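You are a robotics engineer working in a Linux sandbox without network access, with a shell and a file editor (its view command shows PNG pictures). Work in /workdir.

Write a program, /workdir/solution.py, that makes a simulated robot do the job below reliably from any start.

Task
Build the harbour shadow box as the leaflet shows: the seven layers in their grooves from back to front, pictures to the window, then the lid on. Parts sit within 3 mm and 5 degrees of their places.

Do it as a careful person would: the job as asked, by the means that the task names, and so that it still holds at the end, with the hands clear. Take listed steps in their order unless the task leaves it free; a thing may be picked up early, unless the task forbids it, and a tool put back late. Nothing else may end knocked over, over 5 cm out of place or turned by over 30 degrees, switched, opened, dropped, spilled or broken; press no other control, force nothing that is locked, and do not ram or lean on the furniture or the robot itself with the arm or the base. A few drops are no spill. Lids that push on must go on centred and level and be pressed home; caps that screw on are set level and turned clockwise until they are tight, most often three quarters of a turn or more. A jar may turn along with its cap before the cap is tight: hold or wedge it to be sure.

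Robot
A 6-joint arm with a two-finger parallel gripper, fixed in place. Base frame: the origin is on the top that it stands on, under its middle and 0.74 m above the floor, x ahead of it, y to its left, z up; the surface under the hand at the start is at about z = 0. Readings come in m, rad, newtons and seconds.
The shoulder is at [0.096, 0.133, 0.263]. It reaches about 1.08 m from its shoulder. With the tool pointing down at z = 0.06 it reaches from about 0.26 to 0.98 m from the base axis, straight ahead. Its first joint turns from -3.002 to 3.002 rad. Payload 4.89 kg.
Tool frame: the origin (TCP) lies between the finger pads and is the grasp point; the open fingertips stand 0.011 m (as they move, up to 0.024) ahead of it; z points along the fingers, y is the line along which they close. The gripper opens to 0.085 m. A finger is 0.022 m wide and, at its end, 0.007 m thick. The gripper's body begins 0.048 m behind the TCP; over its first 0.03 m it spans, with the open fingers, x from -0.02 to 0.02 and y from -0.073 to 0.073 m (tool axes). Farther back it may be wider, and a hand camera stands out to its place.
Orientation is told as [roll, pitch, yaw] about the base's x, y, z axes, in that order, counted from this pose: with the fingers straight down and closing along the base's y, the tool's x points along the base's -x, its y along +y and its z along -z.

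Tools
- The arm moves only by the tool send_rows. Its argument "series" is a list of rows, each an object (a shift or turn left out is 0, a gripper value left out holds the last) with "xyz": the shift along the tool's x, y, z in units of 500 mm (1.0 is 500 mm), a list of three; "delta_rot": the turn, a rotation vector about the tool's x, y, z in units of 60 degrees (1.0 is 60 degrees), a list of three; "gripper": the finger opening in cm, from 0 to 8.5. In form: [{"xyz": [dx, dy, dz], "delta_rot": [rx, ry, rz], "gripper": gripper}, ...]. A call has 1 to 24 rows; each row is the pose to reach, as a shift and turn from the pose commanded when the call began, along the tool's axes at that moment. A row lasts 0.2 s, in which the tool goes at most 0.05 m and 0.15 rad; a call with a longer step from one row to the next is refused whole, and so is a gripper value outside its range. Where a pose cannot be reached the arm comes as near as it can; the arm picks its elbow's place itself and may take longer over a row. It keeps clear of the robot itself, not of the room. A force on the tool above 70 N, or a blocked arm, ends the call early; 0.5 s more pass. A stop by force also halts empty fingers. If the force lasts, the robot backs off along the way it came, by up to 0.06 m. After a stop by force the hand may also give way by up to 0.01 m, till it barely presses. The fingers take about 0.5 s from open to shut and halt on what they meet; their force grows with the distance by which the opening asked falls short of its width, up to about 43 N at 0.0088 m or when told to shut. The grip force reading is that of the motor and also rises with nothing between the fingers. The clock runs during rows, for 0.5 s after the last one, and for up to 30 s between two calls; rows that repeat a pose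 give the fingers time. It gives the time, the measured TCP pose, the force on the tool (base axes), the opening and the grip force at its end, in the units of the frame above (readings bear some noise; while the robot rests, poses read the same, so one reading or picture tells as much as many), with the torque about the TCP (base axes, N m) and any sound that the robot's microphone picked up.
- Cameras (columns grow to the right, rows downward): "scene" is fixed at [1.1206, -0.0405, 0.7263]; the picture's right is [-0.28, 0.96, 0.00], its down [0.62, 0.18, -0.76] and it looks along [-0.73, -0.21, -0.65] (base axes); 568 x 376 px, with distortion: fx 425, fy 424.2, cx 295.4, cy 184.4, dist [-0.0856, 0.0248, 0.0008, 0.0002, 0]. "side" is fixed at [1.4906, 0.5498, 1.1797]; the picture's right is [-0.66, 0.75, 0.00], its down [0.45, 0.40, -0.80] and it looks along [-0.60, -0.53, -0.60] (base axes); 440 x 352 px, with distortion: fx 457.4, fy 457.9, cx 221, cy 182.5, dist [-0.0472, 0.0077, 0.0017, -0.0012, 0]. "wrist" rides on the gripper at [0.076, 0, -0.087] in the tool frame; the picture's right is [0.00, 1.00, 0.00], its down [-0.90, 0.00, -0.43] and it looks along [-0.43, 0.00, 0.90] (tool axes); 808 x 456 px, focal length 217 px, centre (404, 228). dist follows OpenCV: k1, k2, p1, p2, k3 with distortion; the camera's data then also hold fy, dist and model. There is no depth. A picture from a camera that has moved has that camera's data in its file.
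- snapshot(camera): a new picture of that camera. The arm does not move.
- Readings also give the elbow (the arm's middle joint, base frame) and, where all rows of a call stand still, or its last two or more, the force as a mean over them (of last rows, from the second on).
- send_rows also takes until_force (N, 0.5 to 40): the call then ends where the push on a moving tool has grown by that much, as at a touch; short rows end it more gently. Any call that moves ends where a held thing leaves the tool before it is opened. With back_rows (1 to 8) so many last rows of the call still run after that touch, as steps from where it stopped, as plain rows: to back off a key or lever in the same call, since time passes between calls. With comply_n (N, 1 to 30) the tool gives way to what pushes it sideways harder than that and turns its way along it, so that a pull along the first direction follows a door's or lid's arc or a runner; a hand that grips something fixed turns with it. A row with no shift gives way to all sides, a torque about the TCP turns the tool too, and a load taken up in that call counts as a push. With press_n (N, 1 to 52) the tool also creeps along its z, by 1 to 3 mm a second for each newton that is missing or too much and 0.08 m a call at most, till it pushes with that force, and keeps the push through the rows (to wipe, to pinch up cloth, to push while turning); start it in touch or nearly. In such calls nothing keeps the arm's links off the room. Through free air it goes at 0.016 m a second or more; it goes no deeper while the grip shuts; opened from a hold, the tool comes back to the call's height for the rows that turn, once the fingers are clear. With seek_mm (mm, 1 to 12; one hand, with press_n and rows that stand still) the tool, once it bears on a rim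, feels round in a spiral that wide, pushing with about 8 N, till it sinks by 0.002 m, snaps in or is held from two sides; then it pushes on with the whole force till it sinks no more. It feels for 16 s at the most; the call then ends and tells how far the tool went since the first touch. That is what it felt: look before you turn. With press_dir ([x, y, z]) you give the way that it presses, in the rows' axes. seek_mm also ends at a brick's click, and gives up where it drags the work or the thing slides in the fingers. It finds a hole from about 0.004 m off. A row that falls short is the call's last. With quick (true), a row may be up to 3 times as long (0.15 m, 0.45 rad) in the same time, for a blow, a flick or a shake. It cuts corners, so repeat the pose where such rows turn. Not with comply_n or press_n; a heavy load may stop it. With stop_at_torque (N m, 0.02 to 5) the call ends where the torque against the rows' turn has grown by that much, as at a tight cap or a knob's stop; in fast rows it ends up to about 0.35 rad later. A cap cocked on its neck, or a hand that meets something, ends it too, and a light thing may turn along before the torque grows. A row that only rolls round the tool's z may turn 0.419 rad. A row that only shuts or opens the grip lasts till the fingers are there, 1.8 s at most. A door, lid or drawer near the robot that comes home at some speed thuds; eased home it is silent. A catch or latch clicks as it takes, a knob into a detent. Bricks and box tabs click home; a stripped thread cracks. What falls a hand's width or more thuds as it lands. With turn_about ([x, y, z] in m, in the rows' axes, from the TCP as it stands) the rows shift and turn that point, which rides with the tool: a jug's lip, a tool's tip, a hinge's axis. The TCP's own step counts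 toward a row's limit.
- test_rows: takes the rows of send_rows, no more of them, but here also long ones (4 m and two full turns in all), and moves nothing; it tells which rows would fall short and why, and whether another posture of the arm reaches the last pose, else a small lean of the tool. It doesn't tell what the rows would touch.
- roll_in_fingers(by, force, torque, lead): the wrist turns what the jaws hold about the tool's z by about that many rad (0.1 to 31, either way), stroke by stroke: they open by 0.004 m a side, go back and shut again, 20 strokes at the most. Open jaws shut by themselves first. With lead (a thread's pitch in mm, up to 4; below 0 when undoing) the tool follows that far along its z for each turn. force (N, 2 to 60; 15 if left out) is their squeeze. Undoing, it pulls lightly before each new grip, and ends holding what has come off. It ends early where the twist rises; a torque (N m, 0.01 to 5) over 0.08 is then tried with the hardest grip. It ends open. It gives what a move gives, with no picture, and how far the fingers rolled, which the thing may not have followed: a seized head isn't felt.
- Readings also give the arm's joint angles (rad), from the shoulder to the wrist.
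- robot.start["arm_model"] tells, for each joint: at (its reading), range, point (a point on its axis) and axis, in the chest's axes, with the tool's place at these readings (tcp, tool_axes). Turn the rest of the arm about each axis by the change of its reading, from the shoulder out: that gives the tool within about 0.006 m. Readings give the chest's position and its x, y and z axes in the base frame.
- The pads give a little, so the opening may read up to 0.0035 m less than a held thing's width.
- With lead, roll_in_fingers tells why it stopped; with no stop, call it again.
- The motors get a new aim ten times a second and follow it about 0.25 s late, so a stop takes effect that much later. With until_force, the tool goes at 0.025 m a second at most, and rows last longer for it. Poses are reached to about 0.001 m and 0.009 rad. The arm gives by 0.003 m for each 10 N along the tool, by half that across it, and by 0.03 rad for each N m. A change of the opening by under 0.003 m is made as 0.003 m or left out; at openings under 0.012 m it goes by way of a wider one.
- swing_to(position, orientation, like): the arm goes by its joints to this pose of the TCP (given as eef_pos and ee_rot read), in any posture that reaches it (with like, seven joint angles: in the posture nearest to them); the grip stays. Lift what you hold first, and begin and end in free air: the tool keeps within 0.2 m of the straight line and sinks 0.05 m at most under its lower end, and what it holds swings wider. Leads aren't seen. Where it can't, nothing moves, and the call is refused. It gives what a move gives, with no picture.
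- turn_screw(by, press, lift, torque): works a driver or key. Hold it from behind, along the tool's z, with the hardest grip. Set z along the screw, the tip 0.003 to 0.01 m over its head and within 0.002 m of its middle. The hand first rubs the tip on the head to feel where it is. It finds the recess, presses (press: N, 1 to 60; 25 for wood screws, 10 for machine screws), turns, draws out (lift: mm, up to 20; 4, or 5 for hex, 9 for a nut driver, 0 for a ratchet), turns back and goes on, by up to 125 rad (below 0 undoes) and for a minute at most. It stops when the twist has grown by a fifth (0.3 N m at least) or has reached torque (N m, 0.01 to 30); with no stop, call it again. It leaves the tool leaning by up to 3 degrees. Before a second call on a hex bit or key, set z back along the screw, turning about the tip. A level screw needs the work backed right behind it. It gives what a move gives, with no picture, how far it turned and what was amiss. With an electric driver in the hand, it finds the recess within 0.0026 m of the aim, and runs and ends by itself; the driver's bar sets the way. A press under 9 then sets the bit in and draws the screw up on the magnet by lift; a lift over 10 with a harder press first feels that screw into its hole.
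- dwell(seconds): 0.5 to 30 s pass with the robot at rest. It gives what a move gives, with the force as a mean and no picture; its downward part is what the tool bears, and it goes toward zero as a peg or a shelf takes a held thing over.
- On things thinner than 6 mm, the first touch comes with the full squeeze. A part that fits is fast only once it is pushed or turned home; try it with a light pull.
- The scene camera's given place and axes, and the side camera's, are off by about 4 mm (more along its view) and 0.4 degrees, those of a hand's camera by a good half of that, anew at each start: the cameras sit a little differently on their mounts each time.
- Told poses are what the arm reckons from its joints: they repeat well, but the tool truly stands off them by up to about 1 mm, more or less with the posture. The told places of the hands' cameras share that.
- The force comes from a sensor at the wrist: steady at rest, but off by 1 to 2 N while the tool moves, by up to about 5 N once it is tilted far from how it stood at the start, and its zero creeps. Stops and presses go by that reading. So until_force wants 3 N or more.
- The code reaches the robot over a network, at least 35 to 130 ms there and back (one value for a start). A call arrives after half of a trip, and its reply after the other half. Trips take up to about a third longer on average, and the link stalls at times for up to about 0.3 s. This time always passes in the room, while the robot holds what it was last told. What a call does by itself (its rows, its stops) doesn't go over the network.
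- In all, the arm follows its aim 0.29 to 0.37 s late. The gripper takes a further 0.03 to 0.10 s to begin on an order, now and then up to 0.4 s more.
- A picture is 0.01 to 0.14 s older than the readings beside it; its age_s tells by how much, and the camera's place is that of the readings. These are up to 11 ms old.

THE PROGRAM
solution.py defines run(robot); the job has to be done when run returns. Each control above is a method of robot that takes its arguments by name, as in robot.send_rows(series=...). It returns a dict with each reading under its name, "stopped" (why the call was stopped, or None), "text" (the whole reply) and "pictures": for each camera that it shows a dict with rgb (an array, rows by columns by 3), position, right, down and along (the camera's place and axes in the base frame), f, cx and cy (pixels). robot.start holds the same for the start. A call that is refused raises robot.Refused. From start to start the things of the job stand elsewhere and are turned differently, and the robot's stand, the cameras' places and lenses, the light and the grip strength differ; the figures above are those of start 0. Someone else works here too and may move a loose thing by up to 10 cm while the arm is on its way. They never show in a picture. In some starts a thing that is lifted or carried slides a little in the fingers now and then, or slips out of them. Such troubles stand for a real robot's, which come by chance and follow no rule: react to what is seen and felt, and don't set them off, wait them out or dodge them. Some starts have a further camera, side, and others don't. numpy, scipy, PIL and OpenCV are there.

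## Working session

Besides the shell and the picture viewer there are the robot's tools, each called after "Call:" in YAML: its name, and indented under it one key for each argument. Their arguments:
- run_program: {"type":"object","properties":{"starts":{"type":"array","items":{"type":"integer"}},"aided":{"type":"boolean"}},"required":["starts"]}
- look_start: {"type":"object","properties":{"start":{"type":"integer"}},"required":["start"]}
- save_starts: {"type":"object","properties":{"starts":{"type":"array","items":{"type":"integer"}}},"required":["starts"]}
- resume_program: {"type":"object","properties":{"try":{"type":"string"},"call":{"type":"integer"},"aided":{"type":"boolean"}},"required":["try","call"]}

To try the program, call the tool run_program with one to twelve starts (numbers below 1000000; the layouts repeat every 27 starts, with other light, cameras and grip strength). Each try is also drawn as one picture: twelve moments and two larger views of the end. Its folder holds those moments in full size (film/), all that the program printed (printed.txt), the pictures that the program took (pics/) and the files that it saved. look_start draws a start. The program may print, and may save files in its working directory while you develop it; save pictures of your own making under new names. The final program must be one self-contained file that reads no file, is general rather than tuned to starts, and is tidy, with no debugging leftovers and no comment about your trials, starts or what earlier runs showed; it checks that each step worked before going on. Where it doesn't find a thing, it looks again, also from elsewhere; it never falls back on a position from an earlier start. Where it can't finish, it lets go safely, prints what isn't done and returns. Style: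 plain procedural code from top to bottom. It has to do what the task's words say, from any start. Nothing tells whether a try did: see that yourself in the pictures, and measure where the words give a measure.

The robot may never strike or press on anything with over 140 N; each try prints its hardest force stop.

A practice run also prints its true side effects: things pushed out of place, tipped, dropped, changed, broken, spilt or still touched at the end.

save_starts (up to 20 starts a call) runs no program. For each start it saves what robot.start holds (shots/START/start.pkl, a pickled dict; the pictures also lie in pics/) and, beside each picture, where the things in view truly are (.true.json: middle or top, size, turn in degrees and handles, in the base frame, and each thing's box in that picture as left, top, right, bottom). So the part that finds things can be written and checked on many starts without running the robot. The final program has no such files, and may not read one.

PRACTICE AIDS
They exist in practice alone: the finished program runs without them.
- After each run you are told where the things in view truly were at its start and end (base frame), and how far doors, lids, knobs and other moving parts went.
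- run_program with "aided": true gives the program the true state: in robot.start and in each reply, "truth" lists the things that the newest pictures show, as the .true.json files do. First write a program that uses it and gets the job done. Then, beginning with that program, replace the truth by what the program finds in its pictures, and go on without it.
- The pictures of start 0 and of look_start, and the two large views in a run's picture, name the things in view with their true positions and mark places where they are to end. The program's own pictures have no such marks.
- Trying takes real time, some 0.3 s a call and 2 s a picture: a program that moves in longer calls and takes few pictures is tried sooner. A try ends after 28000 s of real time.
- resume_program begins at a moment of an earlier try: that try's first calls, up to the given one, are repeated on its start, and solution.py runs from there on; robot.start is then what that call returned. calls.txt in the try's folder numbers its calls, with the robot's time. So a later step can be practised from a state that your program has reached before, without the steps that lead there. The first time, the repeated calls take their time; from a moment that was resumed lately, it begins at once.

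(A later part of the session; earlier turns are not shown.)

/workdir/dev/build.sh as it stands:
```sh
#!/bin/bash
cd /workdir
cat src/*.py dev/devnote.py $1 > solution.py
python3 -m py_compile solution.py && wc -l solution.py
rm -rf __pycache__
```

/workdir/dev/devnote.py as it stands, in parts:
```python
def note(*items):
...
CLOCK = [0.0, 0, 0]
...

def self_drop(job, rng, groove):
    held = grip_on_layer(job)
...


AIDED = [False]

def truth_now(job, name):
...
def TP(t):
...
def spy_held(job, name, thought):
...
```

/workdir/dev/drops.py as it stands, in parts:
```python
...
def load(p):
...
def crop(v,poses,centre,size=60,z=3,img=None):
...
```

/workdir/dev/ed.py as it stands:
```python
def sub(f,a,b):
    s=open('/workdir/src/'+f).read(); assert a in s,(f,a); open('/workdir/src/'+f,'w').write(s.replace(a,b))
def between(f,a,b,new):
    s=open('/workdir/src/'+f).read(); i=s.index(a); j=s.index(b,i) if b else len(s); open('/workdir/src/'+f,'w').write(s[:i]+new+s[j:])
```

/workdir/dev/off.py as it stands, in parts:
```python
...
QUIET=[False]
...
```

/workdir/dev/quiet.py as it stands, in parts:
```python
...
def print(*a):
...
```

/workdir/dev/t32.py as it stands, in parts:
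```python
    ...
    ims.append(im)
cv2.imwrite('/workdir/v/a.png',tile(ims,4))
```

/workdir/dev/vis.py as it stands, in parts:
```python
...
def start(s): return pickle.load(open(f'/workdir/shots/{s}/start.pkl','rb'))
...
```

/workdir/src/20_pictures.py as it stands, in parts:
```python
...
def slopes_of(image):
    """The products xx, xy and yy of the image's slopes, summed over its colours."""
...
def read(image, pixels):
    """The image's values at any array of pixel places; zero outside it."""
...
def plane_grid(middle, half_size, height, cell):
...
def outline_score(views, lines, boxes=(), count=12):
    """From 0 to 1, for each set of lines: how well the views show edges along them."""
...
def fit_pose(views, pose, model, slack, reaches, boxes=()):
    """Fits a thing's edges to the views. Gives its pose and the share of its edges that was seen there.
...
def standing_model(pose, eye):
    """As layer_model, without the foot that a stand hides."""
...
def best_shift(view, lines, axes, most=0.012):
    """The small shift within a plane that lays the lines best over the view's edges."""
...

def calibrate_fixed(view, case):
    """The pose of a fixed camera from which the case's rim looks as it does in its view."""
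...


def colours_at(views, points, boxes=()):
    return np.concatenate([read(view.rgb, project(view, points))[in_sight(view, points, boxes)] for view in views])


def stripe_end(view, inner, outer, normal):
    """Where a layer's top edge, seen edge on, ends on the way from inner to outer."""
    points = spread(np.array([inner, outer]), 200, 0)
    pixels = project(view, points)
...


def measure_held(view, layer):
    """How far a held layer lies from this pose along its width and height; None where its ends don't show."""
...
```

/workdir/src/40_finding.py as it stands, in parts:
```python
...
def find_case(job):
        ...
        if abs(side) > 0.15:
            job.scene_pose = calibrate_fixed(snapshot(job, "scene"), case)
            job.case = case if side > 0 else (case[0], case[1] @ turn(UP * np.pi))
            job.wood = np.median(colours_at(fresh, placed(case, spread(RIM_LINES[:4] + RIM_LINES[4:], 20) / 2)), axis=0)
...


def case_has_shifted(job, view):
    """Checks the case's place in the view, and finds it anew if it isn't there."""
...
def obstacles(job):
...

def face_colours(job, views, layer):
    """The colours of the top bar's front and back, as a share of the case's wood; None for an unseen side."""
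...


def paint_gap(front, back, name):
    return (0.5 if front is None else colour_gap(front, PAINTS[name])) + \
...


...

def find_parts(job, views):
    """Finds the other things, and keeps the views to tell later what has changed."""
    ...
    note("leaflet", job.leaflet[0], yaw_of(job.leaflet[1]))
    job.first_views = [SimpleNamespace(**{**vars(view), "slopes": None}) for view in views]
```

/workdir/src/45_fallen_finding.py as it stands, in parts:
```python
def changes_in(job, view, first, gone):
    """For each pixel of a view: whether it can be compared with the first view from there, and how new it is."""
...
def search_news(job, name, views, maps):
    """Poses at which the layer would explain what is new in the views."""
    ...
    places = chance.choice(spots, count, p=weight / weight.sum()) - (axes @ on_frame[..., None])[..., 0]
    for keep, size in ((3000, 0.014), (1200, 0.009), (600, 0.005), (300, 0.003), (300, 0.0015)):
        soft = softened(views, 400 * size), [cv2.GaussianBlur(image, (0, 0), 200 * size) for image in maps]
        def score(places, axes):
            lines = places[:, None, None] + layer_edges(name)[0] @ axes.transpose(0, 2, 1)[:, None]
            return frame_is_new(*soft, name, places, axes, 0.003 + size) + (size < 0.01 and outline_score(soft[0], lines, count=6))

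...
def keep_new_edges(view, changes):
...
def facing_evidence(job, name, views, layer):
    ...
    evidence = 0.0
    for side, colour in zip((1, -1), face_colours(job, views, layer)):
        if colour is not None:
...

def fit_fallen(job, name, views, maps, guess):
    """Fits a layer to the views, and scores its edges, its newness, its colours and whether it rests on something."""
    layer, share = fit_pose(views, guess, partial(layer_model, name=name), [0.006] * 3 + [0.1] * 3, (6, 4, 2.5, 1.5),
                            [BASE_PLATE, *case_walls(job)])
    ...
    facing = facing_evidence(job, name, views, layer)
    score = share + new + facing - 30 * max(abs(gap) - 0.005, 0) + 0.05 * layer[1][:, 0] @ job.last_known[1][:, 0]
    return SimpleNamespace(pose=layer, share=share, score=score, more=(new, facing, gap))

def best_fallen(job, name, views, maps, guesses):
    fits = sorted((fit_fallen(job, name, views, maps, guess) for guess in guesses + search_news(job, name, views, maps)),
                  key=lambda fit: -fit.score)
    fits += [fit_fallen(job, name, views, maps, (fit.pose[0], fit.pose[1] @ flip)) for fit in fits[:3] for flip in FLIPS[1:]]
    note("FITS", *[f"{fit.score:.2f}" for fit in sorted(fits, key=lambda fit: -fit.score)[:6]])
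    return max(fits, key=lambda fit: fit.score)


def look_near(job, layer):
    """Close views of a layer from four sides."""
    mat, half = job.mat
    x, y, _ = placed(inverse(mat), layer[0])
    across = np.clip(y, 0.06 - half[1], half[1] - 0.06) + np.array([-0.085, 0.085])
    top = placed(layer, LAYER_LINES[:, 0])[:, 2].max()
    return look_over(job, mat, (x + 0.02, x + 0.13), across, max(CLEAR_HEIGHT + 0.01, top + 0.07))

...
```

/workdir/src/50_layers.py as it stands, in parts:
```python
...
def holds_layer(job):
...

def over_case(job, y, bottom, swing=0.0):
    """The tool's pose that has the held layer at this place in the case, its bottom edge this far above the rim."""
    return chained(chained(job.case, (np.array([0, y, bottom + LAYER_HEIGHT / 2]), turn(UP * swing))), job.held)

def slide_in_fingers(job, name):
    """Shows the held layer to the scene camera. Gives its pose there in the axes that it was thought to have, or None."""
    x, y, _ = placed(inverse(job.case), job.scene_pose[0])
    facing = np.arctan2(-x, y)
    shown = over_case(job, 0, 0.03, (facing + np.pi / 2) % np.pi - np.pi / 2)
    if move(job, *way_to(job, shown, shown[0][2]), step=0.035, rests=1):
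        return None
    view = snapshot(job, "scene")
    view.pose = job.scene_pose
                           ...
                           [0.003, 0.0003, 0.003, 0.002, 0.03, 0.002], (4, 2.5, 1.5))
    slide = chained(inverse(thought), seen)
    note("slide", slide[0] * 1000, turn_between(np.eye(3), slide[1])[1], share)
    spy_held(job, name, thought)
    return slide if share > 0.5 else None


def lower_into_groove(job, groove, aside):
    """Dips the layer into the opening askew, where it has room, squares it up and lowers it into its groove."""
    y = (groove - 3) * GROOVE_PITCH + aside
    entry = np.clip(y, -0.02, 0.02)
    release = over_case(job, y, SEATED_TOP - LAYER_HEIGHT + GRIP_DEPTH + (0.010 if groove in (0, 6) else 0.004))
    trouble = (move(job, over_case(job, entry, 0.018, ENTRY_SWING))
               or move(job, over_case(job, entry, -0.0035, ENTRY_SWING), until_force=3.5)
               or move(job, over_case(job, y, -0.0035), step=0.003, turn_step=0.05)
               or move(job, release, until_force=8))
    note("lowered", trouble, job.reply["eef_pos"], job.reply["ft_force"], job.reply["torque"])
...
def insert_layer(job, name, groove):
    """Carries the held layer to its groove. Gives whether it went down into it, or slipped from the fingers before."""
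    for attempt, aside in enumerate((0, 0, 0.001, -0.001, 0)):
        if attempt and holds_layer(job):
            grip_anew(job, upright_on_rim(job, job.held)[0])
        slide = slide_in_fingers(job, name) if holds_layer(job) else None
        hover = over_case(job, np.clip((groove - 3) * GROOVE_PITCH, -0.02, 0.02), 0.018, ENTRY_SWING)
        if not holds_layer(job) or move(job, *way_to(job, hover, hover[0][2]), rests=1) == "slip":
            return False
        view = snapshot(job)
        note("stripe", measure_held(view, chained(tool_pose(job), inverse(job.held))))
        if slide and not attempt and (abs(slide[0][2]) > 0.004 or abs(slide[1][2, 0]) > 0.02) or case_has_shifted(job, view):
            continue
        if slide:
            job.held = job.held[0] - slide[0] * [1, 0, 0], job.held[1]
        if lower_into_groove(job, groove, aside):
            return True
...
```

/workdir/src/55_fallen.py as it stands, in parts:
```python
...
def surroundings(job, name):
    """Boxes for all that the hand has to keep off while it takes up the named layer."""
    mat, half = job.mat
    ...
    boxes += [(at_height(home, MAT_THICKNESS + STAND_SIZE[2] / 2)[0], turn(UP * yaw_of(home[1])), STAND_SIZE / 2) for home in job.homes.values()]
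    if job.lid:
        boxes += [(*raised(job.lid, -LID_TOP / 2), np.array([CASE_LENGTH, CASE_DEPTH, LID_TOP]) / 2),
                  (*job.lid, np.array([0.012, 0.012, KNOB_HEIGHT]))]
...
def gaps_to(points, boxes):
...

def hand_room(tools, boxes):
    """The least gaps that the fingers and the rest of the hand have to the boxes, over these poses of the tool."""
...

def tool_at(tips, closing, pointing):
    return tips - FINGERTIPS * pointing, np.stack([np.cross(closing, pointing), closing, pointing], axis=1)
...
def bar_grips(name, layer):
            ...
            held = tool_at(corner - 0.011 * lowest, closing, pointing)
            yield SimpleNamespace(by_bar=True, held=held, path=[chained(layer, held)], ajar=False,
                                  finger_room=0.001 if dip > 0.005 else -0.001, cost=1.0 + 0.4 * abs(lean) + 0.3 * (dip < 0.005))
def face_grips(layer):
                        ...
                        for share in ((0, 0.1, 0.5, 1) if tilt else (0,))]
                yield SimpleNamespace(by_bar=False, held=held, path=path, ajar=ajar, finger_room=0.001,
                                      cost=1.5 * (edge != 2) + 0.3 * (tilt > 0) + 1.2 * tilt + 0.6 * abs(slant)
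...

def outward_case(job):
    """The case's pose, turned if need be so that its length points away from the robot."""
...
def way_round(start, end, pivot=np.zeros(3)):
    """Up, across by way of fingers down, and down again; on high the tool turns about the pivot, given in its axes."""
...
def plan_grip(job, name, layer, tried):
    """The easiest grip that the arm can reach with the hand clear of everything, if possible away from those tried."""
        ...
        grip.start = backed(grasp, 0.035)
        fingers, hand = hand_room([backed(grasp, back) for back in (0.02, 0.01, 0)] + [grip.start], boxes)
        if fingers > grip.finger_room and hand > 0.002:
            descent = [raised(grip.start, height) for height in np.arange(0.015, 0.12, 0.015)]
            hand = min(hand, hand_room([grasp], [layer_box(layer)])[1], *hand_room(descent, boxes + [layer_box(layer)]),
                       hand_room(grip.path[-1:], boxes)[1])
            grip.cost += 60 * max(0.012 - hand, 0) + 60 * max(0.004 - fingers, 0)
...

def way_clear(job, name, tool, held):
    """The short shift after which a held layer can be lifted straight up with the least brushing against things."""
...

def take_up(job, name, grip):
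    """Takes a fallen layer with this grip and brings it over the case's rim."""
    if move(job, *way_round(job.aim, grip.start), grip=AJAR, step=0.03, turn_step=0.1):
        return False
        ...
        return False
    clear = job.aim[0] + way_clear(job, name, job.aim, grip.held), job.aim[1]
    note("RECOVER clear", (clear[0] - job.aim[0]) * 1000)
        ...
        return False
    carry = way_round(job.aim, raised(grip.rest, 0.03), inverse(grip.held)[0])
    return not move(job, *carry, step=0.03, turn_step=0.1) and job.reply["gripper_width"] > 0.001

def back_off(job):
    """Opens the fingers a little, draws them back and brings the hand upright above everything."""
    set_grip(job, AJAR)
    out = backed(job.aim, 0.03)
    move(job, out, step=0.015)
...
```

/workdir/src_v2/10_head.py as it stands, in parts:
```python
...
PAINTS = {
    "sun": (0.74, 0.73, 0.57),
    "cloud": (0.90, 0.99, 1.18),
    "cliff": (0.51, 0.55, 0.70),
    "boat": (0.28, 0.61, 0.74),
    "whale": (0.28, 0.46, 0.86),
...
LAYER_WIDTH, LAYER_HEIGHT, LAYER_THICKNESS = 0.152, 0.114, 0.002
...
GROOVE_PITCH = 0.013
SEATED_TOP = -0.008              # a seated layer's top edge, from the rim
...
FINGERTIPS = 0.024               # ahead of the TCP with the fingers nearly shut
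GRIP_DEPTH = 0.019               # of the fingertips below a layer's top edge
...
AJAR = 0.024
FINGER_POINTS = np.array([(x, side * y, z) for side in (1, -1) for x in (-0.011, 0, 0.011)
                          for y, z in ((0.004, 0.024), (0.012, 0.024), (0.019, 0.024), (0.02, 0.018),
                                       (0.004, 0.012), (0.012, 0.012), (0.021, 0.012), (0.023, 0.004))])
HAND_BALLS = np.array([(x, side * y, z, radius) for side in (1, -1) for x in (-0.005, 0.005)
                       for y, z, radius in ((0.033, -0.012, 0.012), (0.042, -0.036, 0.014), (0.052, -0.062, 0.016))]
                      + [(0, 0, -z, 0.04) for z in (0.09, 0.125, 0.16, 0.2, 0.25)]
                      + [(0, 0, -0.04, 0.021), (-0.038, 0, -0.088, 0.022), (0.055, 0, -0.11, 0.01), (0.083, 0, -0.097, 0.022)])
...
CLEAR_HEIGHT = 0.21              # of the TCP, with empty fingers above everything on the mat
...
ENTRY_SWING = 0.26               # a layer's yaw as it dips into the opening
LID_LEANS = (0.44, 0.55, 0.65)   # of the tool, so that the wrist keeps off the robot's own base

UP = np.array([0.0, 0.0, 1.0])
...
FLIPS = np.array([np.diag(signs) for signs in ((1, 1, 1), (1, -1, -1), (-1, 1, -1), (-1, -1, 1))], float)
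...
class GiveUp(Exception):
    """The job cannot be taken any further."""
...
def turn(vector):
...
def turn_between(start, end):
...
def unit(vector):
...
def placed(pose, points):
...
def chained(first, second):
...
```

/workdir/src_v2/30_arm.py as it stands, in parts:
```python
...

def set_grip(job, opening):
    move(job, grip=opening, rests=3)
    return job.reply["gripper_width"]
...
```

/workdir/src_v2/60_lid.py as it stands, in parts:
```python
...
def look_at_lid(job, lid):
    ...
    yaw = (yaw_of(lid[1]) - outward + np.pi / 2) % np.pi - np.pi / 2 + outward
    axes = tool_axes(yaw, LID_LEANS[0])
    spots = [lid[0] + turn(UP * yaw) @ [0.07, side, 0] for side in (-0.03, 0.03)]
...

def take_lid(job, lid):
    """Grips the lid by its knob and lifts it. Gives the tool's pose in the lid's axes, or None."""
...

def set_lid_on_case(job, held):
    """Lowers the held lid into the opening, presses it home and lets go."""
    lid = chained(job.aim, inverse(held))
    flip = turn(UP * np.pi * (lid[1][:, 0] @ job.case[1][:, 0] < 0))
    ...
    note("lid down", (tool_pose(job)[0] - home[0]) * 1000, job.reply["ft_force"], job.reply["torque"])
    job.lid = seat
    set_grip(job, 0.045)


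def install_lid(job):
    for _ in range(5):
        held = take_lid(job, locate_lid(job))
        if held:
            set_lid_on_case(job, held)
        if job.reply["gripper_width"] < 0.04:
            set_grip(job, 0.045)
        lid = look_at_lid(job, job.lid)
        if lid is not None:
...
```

```bash
cd /workdir && cat > /tmp/e.py <<'E'
exec(open('/workdir/dev/ed.py').read())
# scene calibration from all known things
between('20_pictures.py','def calibrate_fixed','def colours_at','')
between('20_pictures.py','\n\ndef stripe_end',None,'')
sub('40_finding.py','''            job.scene_pose = calibrate_fixed(snapshot(job, "scene"), case)
''','')
sub('40_finding.py','''def find_parts(job''','''def calibrate_scene(job):
    """The scene camera's pose, fitted to the edges of the things that the hand camera has found."""
    def model(pose, eye):
        parts = [[placed(home, lines) for lines in standing_model(home, eye)] for home in job.homes.values()]
        parts += [[placed(job.case, RIM_LINES)] * 2, [placed(job.leaflet, LEAFLET_LINES)] * 2]
        return [placed(inverse(job.case), np.concatenate(lines)) for lines in zip(*parts)]

    view = snapshot(job, "scene")
    shift = best_shift(view, placed(job.case, model(job.case, view.pose[0])[0]), view.pose[1], 0.03)
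    seen, share = fit_pose([view], (job.case[0] + shift, job.case[1]), model, [0.003] * 3 + [0.005] * 3, (3, 2, 1.5, 1.5))
    note("scene camera", (seen[0] - job.case[0]) @ view.pose[1] * 1000, share)
    return chained(chained(job.case, inverse(seen)), view.pose)


def find_parts(job''')
sub('40_finding.py','''    job.first_views =''','''    job.scene_pose = calibrate_scene(job)
    job.first_views =''')
between('40_finding.py','def face_colours','def paint_gap','''def face_colours(job, views, layer, bars=LAYER_LINES[2:3], boxes=()):
    """The colours of the front and back of a layer's bars, as a share of the case's wood; None for an unseen side."""
    colours = []
    spots = np.concatenate([spread(bars - inset * unit(bars.mean(axis=1, keepdims=True)), 25, 0.1) for inset in (0.005, 0.007)])
    for side in (1, -1):
        points = placed(layer, spots.reshape(-1, 3) + [0, side * LAYER_THICKNESS / 2, 0])
        facing = [view for view in views if side * unit(view.pose[0] - points.mean(axis=0)) @ layer[1][:, 1] > 0.22]
        samples = colours_at(facing, points, boxes or obstacles(job)) if facing else []
        colours.append(np.median(samples, axis=0) / job.wood if len(samples) > 15 else None)
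    return colours


''')
sub('45_fallen_finding.py','face_colours(job, views, layer)):','face_colours(job, views, layer, LAYER_LINES, surroundings(job, name))):')
sub('45_fallen_finding.py','def fit_fallen(job, name, views, maps, guess):','def fit_fallen(job, name, views, maps, guess, reaches=(6, 4, 2.5, 1.5)):')
sub('45_fallen_finding.py','[0.1] * 3, (6, 4, 2.5, 1.5),','[0.1] * 3, reaches,')
between('45_fallen_finding.py','def best_fallen','def look_near','''def best_fallen(job, name, views, maps, guesses):
    """The best fit, also among those that are a bar's width aside from a good one, or turned over."""
    fit = partial(fit_fallen, job, name, views, maps)
    fits = sorted(map(fit, guesses + search_news(job, name, views, maps)), key=lambda found: -found.score)[:3]
    fits += [fit((placed(found.pose, [x, 0, z]), found.pose[1]), (4, 2.5, 1.5))
             for found in fits[:2] for x, z in product((-0.011, 0, 0.011), (-0.012, 0, 0.012)) if x or z]
    fits = sorted(fits, key=lambda found: -found.score)[:3]
    fits += [fit((found.pose[0], found.pose[1] @ flip), (4, 2.5, 1.5)) for found in fits for flip in FLIPS[1:]]
    note("FITS", *[f"{fit.score:.2f}" for fit in sorted(fits, key=lambda fit: -fit.score)[:6]])
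    return max(fits, key=lambda found: found.score)


''')
sub('45_fallen_finding.py','(x + 0.02, x + 0.13)','(x - 0.02, x + 0.08)')
# insertion
sub('50_layers.py','''        view = snapshot(job)
        note("stripe", measure_held(view, chained(tool_pose(job), inverse(job.held))))
        if slide and not attempt and (abs(slide[0][2]) > 0.004 or abs(slide[1][2, 0]) > 0.02) or case_has_shifted(job, view):
            continue
        if slide:
            job.held = job.held[0] - slide[0] * [1, 0, 0], job.held[1]
''','''        if case_has_shifted(job, snapshot(job)) or not attempt and (abs(down) > 0.004 or abs(roll) > 0.025):
            continue
        if abs(along) > 0.0025:
            job.held = job.held[0] - [along, 0, 0], job.held[1]
''')
sub('50_layers.py','''        slide = slide_in_fingers(job, name) if holds_layer(job) else None
''','''        along, down, roll = slide_in_fingers(job, name)
''')
sub('50_layers.py','''Gives its pose there in the axes that it was thought to have, or None."""''','''Gives how far it has slid along its width, slid down and rolled."""''')
sub('50_layers.py','''    if move(job, *way_to(job, shown, shown[0][2]), step=0.035, rests=1):
        return None
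''','''    if not holds_layer(job) or move(job, *way_to(job, shown, shown[0][2]), step=0.035, rests=1):
        return 0, 0, 0
''')
sub('50_layers.py','''    slide = chained(inverse(thought), seen)
    note("slide", slide[0] * 1000, turn_between(np.eye(3), slide[1])[1], share)
    spy_held(job, name, thought)
    return slide if share > 0.5 else None
''','''    place, axes = chained(inverse(thought), seen)
    note("slide", place * 1000, axes[2, 0], share)
    spy_held(job, name, thought)
    return (place[0], -place[2], axes[2, 0]) if share > 0.5 else (0, 0, 0)
''')
sub('50_layers.py','''def over_case(job, y, bottom, swing=0.0):''','''def over_case(job, spot, bottom, swing=0.0):''')
sub('50_layers.py','''(np.array([0, y, bottom + LAYER_HEIGHT / 2]), turn''','''(np.array([*spot, bottom + LAYER_HEIGHT / 2]), turn''')
sub('50_layers.py','over_case(job, 0, 0.03,','over_case(job, (0, 0), 0.03,')
sub('50_layers.py','''def lower_into_groove(job, groove, aside):''','''def lower_into_groove(job, entry, spot):''')
sub('50_layers.py','''    y = (groove - 3) * GROOVE_PITCH + aside
    entry = np.clip(y, -0.02, 0.02)
    release = over_case(job, y, SEATED_TOP - LAYER_HEIGHT + GRIP_DEPTH + (0.010 if groove in (0, 6) else 0.004))
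    trouble = (move(job, over_case(job, entry, 0.018, ENTRY_SWING))
               or move(job, over_case(job, entry, -0.0035, ENTRY_SWING), until_force=3.5)
               or move(job, over_case(job, y, -0.0035), step=0.003, turn_step=0.05)
''','''    by_wall = abs(spot[1]) > 2.5 * GROOVE_PITCH
    release = over_case(job, spot, SEATED_TOP - LAYER_HEIGHT + GRIP_DEPTH + (0.010 if by_wall else 0.004))
    trouble = (move(job, over_case(job, entry, 0.018, ENTRY_SWING))
               or move(job, over_case(job, entry, -0.0035, ENTRY_SWING), until_force=3.5)
               or move(job, over_case(job, spot, -0.0035), step=0.003, turn_step=0.05)
''')
sub('50_layers.py','''    for attempt, aside in enumerate((0, 0, 0.001, -0.001, 0)):
''','''    for attempt, aside in enumerate(((0, 0), (0, 0), (0.002, 0.001), (-0.002, -0.001), (0.002, -0.001), (-0.002, 0.001))):
        spot = np.add(aside, [0, (groove - 3) * GROOVE_PITCH])
        entry = np.clip(spot, -0.02, 0.02)
''')
sub('50_layers.py','''over_case(job, np.clip((groove - 3) * GROOVE_PITCH, -0.02, 0.02), 0.018, ENTRY_SWING)''','''over_case(job, entry, 0.018, ENTRY_SWING)''')
sub('50_layers.py','''lower_into_groove(job, groove, aside):
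            return True''','''lower_into_groove(job, entry, spot):
            return True''')
# hand room with any opening
sub('55_fallen.py','''    if job.lid:
''','''    if job.lid and name != "lid":
''')
sub('55_fallen.py','while it takes up the named layer','while it takes up the named part')
between('55_fallen.py','def hand_room','def tool_at','''def hand_room(tools, boxes, opening=AJAR):
    """The least gaps that the fingers and the rest of the hand have to the boxes, over these poses of the tool."""
    points = np.vstack([FINGER_POINTS, HAND_BALLS[:, :3]])
    points[:, 1] *= 1 + np.minimum(np.abs(points[:, 1]) / 0.012, 1) * (opening - AJAR) / 2 / (np.abs(points[:, 1]) + 1e-9)
    gaps = gaps_to(np.array([placed(tool, points) for tool in tools]), boxes)
    return gaps[:, :len(FINGER_POINTS)].min(), (gaps[:, len(FINGER_POINTS):] - HAND_BALLS[:, 3]).min()


''')
sub('55_fallen.py','''    points[:, 1] *= 1 + np.minimum(np.abs(points[:, 1]) / 0.012, 1) * (opening - AJAR) / 2 / (np.abs(points[:, 1]) + 1e-9)
''','''    points[:, 1] += np.clip(points[:, 1] / AJAR, -0.5, 0.5) * (opening - AJAR)
''')
sub('55_fallen.py','''path=[chained(layer, held)], ajar=False,''','''path=[chained(layer, held)], ajar=False, opening=AJAR,''')
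between('55_fallen.py','''                yield SimpleNamespace(by_bar=False''','def outward_case','''                cost = (1.5 * (edge != 2) + 0.3 * (tilt > 0) + 1.2 * tilt + 0.6 * abs(slant) + 0.3 * (overlap < 0.012)
                        + 4 * np.linalg.norm(spot - middles[edge]) + 0.1 * (held[1][0, 0] > 0))
                for opening in (AJAR,) if tilt else (AJAR, AJAR / 2):
                    yield SimpleNamespace(by_bar=False, held=held, path=path, ajar=ajar, opening=opening,
                                          finger_room=0.001, cost=cost + 0.4 * (opening < AJAR))


''')
sub('55_fallen.py','''(0.02, 0.01, 0)] + [grip.start], boxes)''','''(0.02, 0.01, 0)] + [grip.start], boxes, grip.opening)''')
sub('55_fallen.py','''            hand = min(hand, hand_room([grasp], [layer_box(layer)])[1], *hand_room(descent, boxes + [layer_box(layer)]),
                       hand_room(grip.path[-1:], boxes)[1])''','''            hand = min(hand, hand_room([grasp], [layer_box(layer)])[1], *hand_room(descent, boxes + [layer_box(layer)]),
                       hand_room(grip.path[-1:], boxes, grip.opening)[1])''')
sub('55_fallen.py','grip=AJAR, step=0.03, turn_step=0.1):','grip=grip.opening, step=0.03, turn_step=0.1):')
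between('55_fallen.py','def way_clear','def take_up','''def way_clear(job, name, held, rises):
    """The rise and level shift after which a held layer can be lifted straight up with the least brushing against things."""
    outline = placed(chained(job.aim, inverse(held)), spread(LAYER_LINES, 30, 0).reshape(-1, 3))
    boxes = surroundings(job, name)
    near = [box for box in boxes if gap_to(outline[:, None] + UP * np.arange(0, 0.15, 0.03)[:, None], box).min() < 0.08]

    def gaps_after(steps):
        return np.array([gap_to(outline + np.array(steps)[:, None], box).min(axis=1) for box in near])

    def brushing(shift):
        aside = [UP * shift[2] * share for share in (0.5, 1)] + [shift * [share, share, 1] for share in np.linspace(0.2, 1, 5)]
        upward = [shift + UP * lift for lift in np.arange(0.01, 0.13, 0.01)]
        room = np.array(hand_room([(job.aim[0] + step, job.aim[1]) for step in aside + upward], boxes, 0.01))
        return (np.maximum(at_first - gaps_after(aside), 0).sum() + np.maximum(0.004 - gaps_after(upward), 0).sum()
                + 10 * np.maximum(0.002 - room, 0).sum() + 0.2 * np.linalg.norm(shift[:2]))

    at_first = np.minimum(gaps_after([np.zeros(3)]) + 0.003, 0.004)
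    return min(np.concatenate([plane_grid((0, 0), 0.048, rise, 0.008).reshape(-1, 3) for rise in rises]), key=brushing)


def lift_clear(job, name, held):
    """Draws the held layer out from among things and lifts it. Where it catches, it goes on from there another way."""
    for rises in ((0.006, 0.02, 0.035), (0.02,), (0.0,), (0.02,)):
        shift = way_clear(job, name, held, rises)
        clear = job.aim[0] + shift, job.aim[1]
        trouble = move(job, raised(job.aim, shift[2]), clear, raised(clear, 0.05), until_force=6)
        note("RECOVER clear", shift * 1000, trouble, (job.aim[0] - clear[0]) * 1000, job.reply["ft_force"])
        if trouble != "touch":
            return not trouble
    return False


''')
between('55_fallen.py','''    clear = job.aim[0] + way_clear(job, name, job.aim''','''    carry = way_round(job.aim, raised''','''    if not lift_clear(job, name, grip.held):
        return False
''')
sub('55_fallen.py','''    set_grip(job, AJAR)
    out = backed''','''    set_grip(job, opening)
    out = backed''')
sub('55_fallen.py','def back_off(job):','def back_off(job, opening):')
sub('55_fallen.py','    back_off(job)\n','    back_off(job, grip.opening)\n')
# the lid
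between('60_lid.py','def take_lid','def set_lid_on_case','''def plan_lid_grip(job, lid):
    """The tool's pose for a grip on the knob that the arm can reach with the hand clear of everything."""
    boxes = surroundings(job, "lid")
    outward = lid[1] @ turn(UP * np.pi * (lid[1][0, 0] < 0))
    for swing, lean in product((0, -0.5, 0.5, -1, 1, -1.5, 1.5), LID_LEANS):
        axes = outward @ tool_axes(swing, lean)
        grasp = placed(lid, UP * (0.004 + 0.011 * abs(sin(lean)))) - FINGERTIPS * axes[:, 2], axes
        way = [raised((grasp[0] + 0.035 * lid[1][:, 2], axes), height) for height in (0.11, 0.07, 0.03, 0)] + [grasp]
        if (min(hand_room(way, boxes, LID_OPENING)) > 0.004 and all(elbow_is_clear(job, tool) for tool in way[::2])
                and in_reach(job, *way, raised(grasp, -0.005))):
            note("lid grip", swing, lean)
            return grasp
    raise GiveUp("the lid lies where the hand cannot get at it")


def take_lid(job, lid):
    """Grips the lid by its knob and lifts it."""
    grasp = plan_lid_grip(job, lid)
    if move(job, *way_to(job, (grasp[0] + 0.035 * lid[1][:, 2], grasp[1]), CLEAR_HEIGHT), grip=LID_OPENING, step=0.03):
        return False
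    move(job, grasp, until_force=6)
    set_grip(job, 0)
    if not holds_lid(job):
        return False
    job.held = chained(inverse(lid), tool_pose(job))
    lifted = raised(grasp, 0.03)
    return not move(job, lifted, (lifted[0] + way_out(job, lid, lifted), grasp[1]), step=0.012)


''')
sub('60_lid.py','''def set_lid_on_case(job, held):
    """Lowers the held lid into the opening, presses it home and lets go."""
''','''def set_lid_on_case(job):
    """Lowers the held lid into the opening and presses it home."""
    held = job.held
''')
sub('60_lid.py','''    job.lid = seat
    set_grip(job, 0.045)
''','''    job.lid = seat
''')
sub('60_lid.py','''        held = take_lid(job, locate_lid(job))
        if held:
            set_lid_on_case(job, held)
        if job.reply["gripper_width"] < 0.04:
            set_grip(job, 0.045)
''','''        job.lid = locate_lid(job)
        spy_lid(job)
        if take_lid(job, job.lid):
            set_lid_on_case(job)
        set_grip(job, LID_OPENING)
''')
sub('60_lid.py','LID_LEANS[0])','LID_LEANS[0])')
sub('10_head.py','''LID_LEANS = (0.44, 0.55, 0.65)   # of the tool, so that the wrist keeps off the robot's own base''','''LID_LEANS = (0.44, 0.55, 0.65, 0.3, 0.15, 0, -0.3)   # of the tool; the first keep the wrist off the robot's own base
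LID_OPENING = 0.045              # of the fingers round the knob''')
E
python3 /tmp/e.py
python3 - <<'E'
s=open('/workdir/dev/devnote.py').read()
s=s[:s.index('def self_drop')]+s[s.index('AIDED = [False]'):]
s+='''

def spy_lid(job):
    t = truth_now(job, "lid")
    if t:
        note("   TRUE lid", t["centre"], t["yaw"], t["tilt"], t["foot_top_z"], "seen", job.lid[0], job.lid[1][:, 2])
'''
open('/workdir/dev/devnote.py','w').write(s)
E
cat > dev/x8.py <<'E'


N_LAYERS, P_LID = 2, 0.8
_find_fallen, _look_near, _take_layer, _take_lid, _find_lid = find_fallen, look_near, take_layer, take_lid, find_lid
PLAN = {}
DUMP = {}


def arm_drop(job, name):
    if not PLAN:
        rng = np.random.default_rng(int(job.robot.start["pictures"]["scene"]["rgb"].sum()))
        PLAN.update(rng=rng, names=[str(n) for n in rng.choice(list(PAINTS), N_LAYERS, replace=False)] + ["lid"] * int(rng.random() < P_LID), call=None)
        note("PLAN", *PLAN["names"])
        inner = job.robot._robot.send_rows

        def send_rows(series, **kw):
            if PLAN["call"] is not None:
                PLAN["call"] -= 1
                if PLAN["call"] == 0:
                    PLAN["call"] = None
                    at = int(PLAN["rng"].integers(0, max(len(series) - 1, 1)))
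                    series = [dict(row, gripper=0 if k < at else PLAN["open"]) for k, row in enumerate((series + series[-1:])[:at + 2])]
                    r = dict(inner(series=series[:24]))
                    r["stopped"] = f"stopped in row {at}: SELF DROP the held thing left the tool"
                    r["gripper_width"] = 0.0
                    return r
            return inner(series=series, **kw)

        job.robot._robot = Passing(job.robot._robot, send_rows)
    if name in PLAN["names"]:
        PLAN["names"].remove(name)
        PLAN["open"] = 3.2 if name == "lid" else 0.7
        PLAN["call"] = 1 if name == "lid" else int(PLAN["rng"].choice([1, 2, 4, 5], p=[0.64, 0.12, 0.04, 0.2]))


class Passing:
    def __init__(self, robot, send_rows):
        self._inner, self.send_rows = robot, send_rows

    def __getattr__(self, name):
        return getattr(self._inner, name)


def take_layer(job, layer):
    ok = _take_layer(job, layer)
    if ok:
        arm_drop(job, job.todo[0])
    return ok


def take_lid(job, lid):
    ok = _take_lid(job, lid)
    if ok:
        arm_drop(job, "lid")
    return ok


def strip(views):
    return [SimpleNamespace(**{**vars(v), "slopes": None}) for v in views]


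def look_near(job, layer):
    views = _look_near(job, layer)
    DUMP["near"].append(strip(views))
    return views


def find_fallen(job, name, views):
    import pickle
    DUMP["near"] = []
    keep = {k: v for k, v in vars(job).items() if k not in ("robot", "reply")}
    k = CLOCK[1]
    r = _find_fallen(job, name, views)
    pickle.dump((keep, name, strip(views), DUMP["near"], r, truth_now(job, name)), open(f"fallen_{k}.pkl", "wb"))
    return r


def find_lid(job, views):
    import pickle
    r = _find_lid(job, views)
    if job.todo == ["lid"]:
        t = truth_now(job, "lid")
        note("   TRUE lid lies", t and (t["centre"], t["yaw"], t["tilt"], t["foot_top_z"]), "found", r and r[0])
        pickle.dump(({k: v for k, v in vars(job).items() if k not in ("robot", "reply")}, strip(views), r, t), open(f"lid_{CLOCK[1]}.pkl", "wb"))
    return r
E
dev/build.sh dev/x8.py
cat > dev/t34.py <<'E'
exec(open('/workdir/dev/drops.py').read()); QUIET[0]=True
def FALL(pat): return sorted(glob.glob(f'/workdir/runs/{pat}/fallen*.pkl'),key=lambda p:(p.split('/')[-2],int(p.split('_')[-1][:-4])))
def loadf(p):
    keep,name,views,nears,r,t=pickle.load(open(p,'rb')); job=SimpleNamespace(**keep)
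    for v in views+sum(nears,[]): v.slopes=slopes_of(v.rgb)
    job.robot=SimpleNamespace(start=pickle.load(open('/workdir/shots/0/start.pkl','rb')))
    return job,name,views,nears,r,t
def refind(p):
    global look_near
    job,name,views,nears,r,t=loadf(p); it=iter(nears+nears[-1:])
    look_near=lambda job,layer: next(it)
    t0=time.time(); n=find_fallen(job,name,views)
    f=lambda r: 'None' if r is None else f"{np.round((np.array(t['centre'])-r[0])@r[1]*1000)} {(TP(t)[1]*r[1]).sum(0)[1:]}"
    print(p[14:-4],name,t['tilt'],'was',f(r),'now',f(n),'%.0fs'%(time.time()-t0))
    return job,name,n
in_reach=lambda job,*p: True
if __name__=='__main__' and sys.argv[1:]:
    ps=FALL(sys.argv[1])
    for i in map(int,sys.argv[2:]) if sys.argv[2:] else range(len(ps)):
        job,name,n=refind(ps[i])
        if n is not None:
            QUIET[0]=False
            try:
                g=plan_grip(job,name,n,[]); job.aim=g.path[-1]; t0=time.time(); print('    opening',g.opening,way_clear(job,name,g.held,(0.006,0.02,0.035))*1000,time.time()-t0)
            except GiveUp as e: print(e)
            QUIET[0]=True
E
(python3 dev/t34.py 036_start45 & python3 dev/t34.py 036_start44 1 3; wait; python3 dev/t34.py 036_start46 0) 2>&1 | cut -c1-200
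```

```text
1667 solution.py
036_start45/fallen_76 sun 90 was [ 3. -1. -0.] [ 1. -1.] now [ 3. -1.  2.] [1. 1.] 24s
    RECOVER grip 46 0 1 0.928 [5.49 5.18] [0.06 0.   0.05] [ 0.  0. -1.] [ 0.01  0.01 -1.  ] 0.183 0.95
    opening 0.024 [  0. -48.  35.] 2.165696620941162
036_start44/fallen_195 whale 167 was [ 9. -1.  6.] [0.96 0.96] now [ 9. -1. 13.] [0.91 0.91] 49s
    RECOVER grip 324 0 bar 1.0 [ 4.5 17. ] [0.07 0.01 0.02] [0. 1. 0.] [ 0.02 -0.2  -0.98] 1.562 0.989
    opening 0.024 [ 0.  0. 20.] 1.7836825847625732
036_start44/fallen_268 whale 167 was [10.  2.  4.] [0.94 0.94] now [  1. -17.   1.] [0.98 0.99] 32s
the whale layer lies where the hand cannot get at it
036_start46/fallen_169 whale 17 was [-0. -0.  0.] [0.93 0.96] now [-0. -0.  0.] [0.93 0.96] 33s
    RECOVER grip 209 0 bar 1.0 [13.98 17.  ] [-0.03 -0.01  0.05] [ 0. -1.  0.] [-0.02 -0.28 -0.96] 1.408 -3.721
    opening 0.024 [ 0. 24. 35.] 2.5695316791534424
```

```bash
cd /workdir && cat > dev/t35.py <<'E'
exec(open('/workdir/dev/t34.py').read().split("if __name__")[0])
job,name,views,nears,r,t=loadf(FALL('036_start44')[int(sys.argv[1])])
gone=[o for o in job.homes if o==name or o not in job.todo]
maps=[changes_in(job,v,f,gone) for v,f in zip(views,job.first_views)]
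for v,m in zip(views,maps): keep_new_edges(v,m)
a=np.radians(13); true=(np.array(t['centre']),np.stack([[1,0,0],[0,-sin(a),-cos(a)],[0,cos(a),-sin(a)]],1)*1.0)
for tag,g in (('true',true),('was',r)):
    for vs in (views,nears[0],views+nears[0]):
        f=fit_fallen(job,name,vs,maps if len(vs)>4 else maps[:0]+[np.zeros_like(maps[0])],g,(4,2.5,1.5)); print(tag,len(vs),(f.pose[0]-true[0])*1000,f.pose[1][:,1],'%.2f'%f.score,'%.2f'%f.share,np.array(f.more))
f=fit_fallen(job,name,views+nears[0],maps,true,(4,2.5,1.5))
ks=near(views,true[0],3)
cv2.imwrite('/workdir/v/a.png',np.vstack([np.hstack([crop(views[k],[(f.pose,(0,0,255))],true[0],50,3) for k in ks]),np.hstack([crop(views[k],[],true[0],50,3,(np.dstack([maps[k][...,0]*.4,maps[k][...,1],maps[k][...,1]])*255).astype(np.uint8)) for k in ks])]))
E
python3 dev/t35.py 1
```

```text
true 9 [ 0.55 -0.16  2.46] [ 0.01 -0.24 -0.97] 1.18 0.83 [0.16 0.15 0.  ]
true 4 [ 0.76 -0.22  2.54] [ 0.   -0.23 -0.97] 1.10 0.90 [0.   0.15 0.  ]
true 13 [ 0.66 -0.21  2.53] [ 0.01 -0.23 -0.97] 1.20 0.85 [0.15 0.15 0.  ]
was 9 [-9.35 -7.14  1.26] [ 0.01 -0.07 -1.  ] 1.31 0.68 [ 0.44  0.15 -0.01]
was 4 [-9.19 -6.02 -0.84] [ 0.01  0.01 -1.  ] 0.71 0.51 [ 0.    0.15 -0.  ]
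was 13 [-9.16 -5.74  0.37] [ 0.   -0.04 -1.  ] 1.17 0.59 [ 0.42  0.15 -0.01]
```

View /workdir/v/a.png

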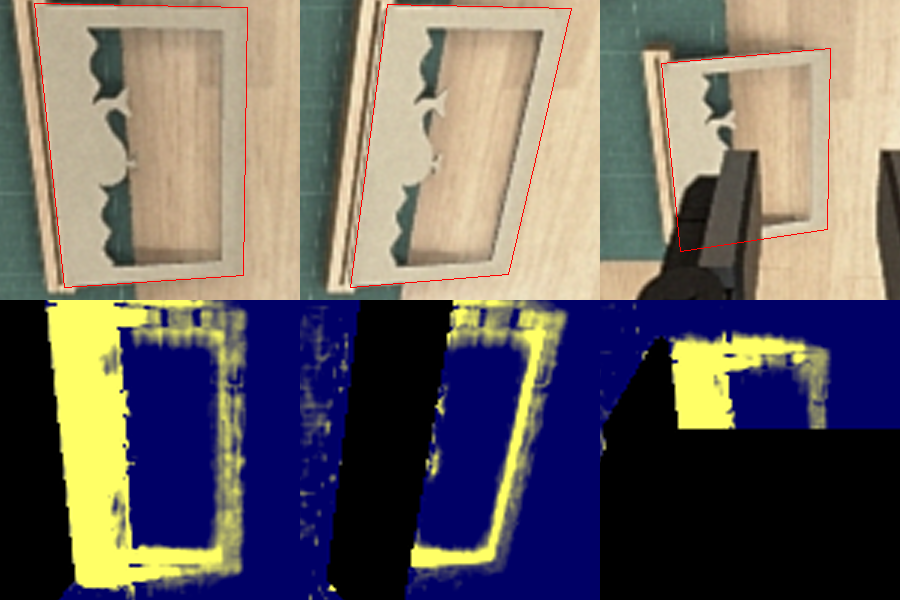

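```bash
cd /workdir && cat > /tmp/e.py <<'E'
exec(open('/workdir/dev/ed.py').read())
sub('45_fallen_finding.py','score = share + new + facing','score = 2 * share + 2 * min(new, 0.2) + 0.5 * new + facing')
sub('45_fallen_finding.py','''for keep, size in ((3000, 0.014), (1200, 0.009), (600, 0.005), (300, 0.003), (300, 0.0015)):''','''for keep, size, by_edges in ((3000, 0.014, 0), (1200, 0.009, 1), (600, 0.005, 2), (300, 0.003, 3), (300, 0.0015, 3)):''')
sub('45_fallen_finding.py','''(size < 0.01 and outline_score(soft[0], lines, count=6))''','''(by_edges and by_edges * outline_score(soft[0], lines, count=6))''')
between('55_fallen.py','''    def brushing(shift):''','''def lift_clear''','''    def brushing(shift):
        aside = [UP * shift[2] * share for share in (0.5, 1)] + [shift * [share, share, 1] for share in np.linspace(0.15, 1, 7)]
        upward = [shift + UP * lift for lift in np.arange(0.01, 0.13, 0.01)]
        room = np.array(hand_room([(job.aim[0] + step, job.aim[1]) for step in aside + upward], boxes, 0.01))
        closer = np.hstack([at_first - gaps_after(aside), 0.004 - gaps_after(upward)])
        return (np.maximum(closer, 0).sum() + 40 * np.maximum(closer - 0.006, 0).sum()
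                + 10 * np.maximum(0.002 - room, 0).sum() + 0.2 * np.linalg.norm(shift[:2]))

    at_first = np.minimum(gaps_after([np.zeros(3)]) + 0.004, 0.004)
    return min(np.concatenate([plane_grid((0, 0), 0.048, rise, 0.008).reshape(-1, 3) for rise in rises]), key=brushing)


''')
E
python3 /tmp/e.py
cat > dev/t36.py <<'E'
exec(open('/workdir/dev/t34.py').read().split("if __name__")[0])
for i in map(int,sys.argv[1:]):
    job,views,T=load(DROPS[i]); gone=[n for n in PAINTS if n not in job.todo or n in T]
    if len(T)>1: continue
    for n in T: job.layers.pop(n,None)
    n=list(T)[-1]; tr=T[n]; job.last_known=job.homes[n]
    maps=[changes_in(job,v,f,gone) for v,f in zip(views,job.first_views)]
    for v,m in zip(views,maps): keep_new_edges(v,m)
    t=time.time(); f=best_fallen(job,n,views,maps,[job.last_known]); r=f.pose
    print(i,n,tr['tilt'],np.round((np.array(tr['centre'])-r[0])@r[1]*1000),(TP(tr)[1]*r[1]).sum(0)[1:],'w %.2f'%r[1][0,0],'%.2f'%f.share,np.array(f.more),'%.0fs'%(time.time()-t))
E
sed -i '/if len(T)>1: continue/d' dev/t36.py
(python3 dev/t36.py 0 1 2 3 4 7 8 9 10 > /tmp/o1 & python3 dev/t36.py 11 12 13 14 15 16 17 18 >/tmp/o2; wait; cat /tmp/o1 /tmp/o2; python3 dev/t34.py 036_start45 & python3 dev/t34.py 036_start44 1 3; wait; python3 dev/t34.py 036_start46 0) 2>&1 | cut -c1-200
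```

```text
0 cliff 0 [-1. -0. -1.] [1. 1.] w 0.96 0.90 [0.44 0.15 0.  ] 12s
1 boat 168 [-1.  4. -0.] [1. 1.] w 1.00 0.85 [0.3  0.15 0.01] 14s
2 whale 106 [-0.  7. -0.] [0.04 0.23] w -0.03 0.78 [ 0.37  0.15 -0.  ] 14s
3 surf 98 [ 2. -4. -0.] [1. 1.] w 1.00 0.77 [ 0.29  0.21 -0.  ] 14s
4 cloud 74 [-0. -0. -1.] [0.07 0.28] w 0.00 0.85 [0.25 0.26 0.  ] 14s
7 boat 122 [-0.  0. -1.] [1. 1.] w 1.00 0.82 [ 0.57  0.15 -0.  ] 13s
8 cloud 43 [ 0. -2. -1.] [1. 1.] w 1.00 0.93 [ 0.55  0.15 -0.  ] 13s
9 boat 57 [-1. -2. -3.] [1. 1.] w 1.00 0.87 [ 0.5   0.15 -0.  ] 13s
10 whale 86 [20. 40.  8.] [0.26 0.08] w 0.01 0.84 [ 0.21  0.   -0.01] 13s
11 surf 180 [-2. -0. -1.] [1. 1.] w 1.00 0.85 [ 0.25  0.15 -0.  ] 14s
12 cloud 180 [-0.  1. -1.] [1. 1.] w 1.00 0.93 [ 0.42  0.01 -0.  ] 13s
13 boat 126 [ 0.  0. -2.] [1. 1.] w 1.00 0.86 [0.51 0.15 0.  ] 13s
14 cloud 43 [ 1. -3.  0.] [1. 1.] w 1.00 0.92 [ 0.55  0.15 -0.  ] 12s
15 boat 180 [-0. -1. -0.] [1. 1.] w -0.00 0.86 [ 0.56  0.15 -0.  ] 13s
16 whale 167 [  3. -12.  -2.] [0.95 0.95] w 1.00 0.73 [ 0.43  0.15 -0.01] 14s
17 surf 26 [1. 1. 1.] [0.62 0.62] w 1.00 0.78 [0.56 0.15 0.  ] 14s
18 sun 109 [-0. -0.  0.] [1. 1.] w 1.00 0.90 [ 0.39  0.3  -0.  ] 10s
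036_start45/fallen_76 sun 90 was [ 3. -1. -0.] [ 1. -1.] now [ 3. -1.  0.] [1. 1.] 24s
    RECOVER grip 70 0 1 0.79 [5.6  2.48] [0.06 0.   0.04] [ 0.  0. -1.] [ 0.01  0.01 -1.  ] 0.184 0.95
    opening 0.024 [ 0.  0. 35.] 2.594393253326416
036_start44/fallen_195 whale 167 was [ 9. -1.  6.] [0.96 0.96] now [-1. -1.  2.] [0.94 0.94] 49s
    RECOVER grip 349 0 bar 1.0 [ 4.58 17.  ] [-0.07  0.01  0.01] [0. 1. 0.] [ 0.01 -0.13 -0.99] -1.57 -2.152
    opening 0.024 [ 0.  0. 20.] 1.9567391872406006
036_start44/fallen_268 whale 167 was [10.  2.  4.] [0.94 0.94] now [-0.  3.  1.] [0.89 0.89] 31s
    RECOVER grip 390 0 bar 1.0 [ 4.53 17.  ] [-0.07  0.01 -0.01] [0. 1. 0.] [ 0.01 -0.23 -0.97] -1.574 -2.152
    opening 0.024 [0. 0. 6.] 1.9308629035949707
036_start46/fallen_169 whale 17 was [-0. -0.  0.] [0.93 0.96] now [-0. -0.  0.] [0.93 0.96] 29s
    RECOVER grip 210 0 bar 1.0 [13.98 17.  ] [-0.03 -0.01  0.05] [ 0. -1.  0.] [-0.02 -0.28 -0.96] 1.408 -3.721
    opening 0.024 [ 0. 32. 35.] 2.675811767578125
```

```bash
cd /workdir && dev/build.sh dev/x8.py
```

```text
1668 solution.py
```

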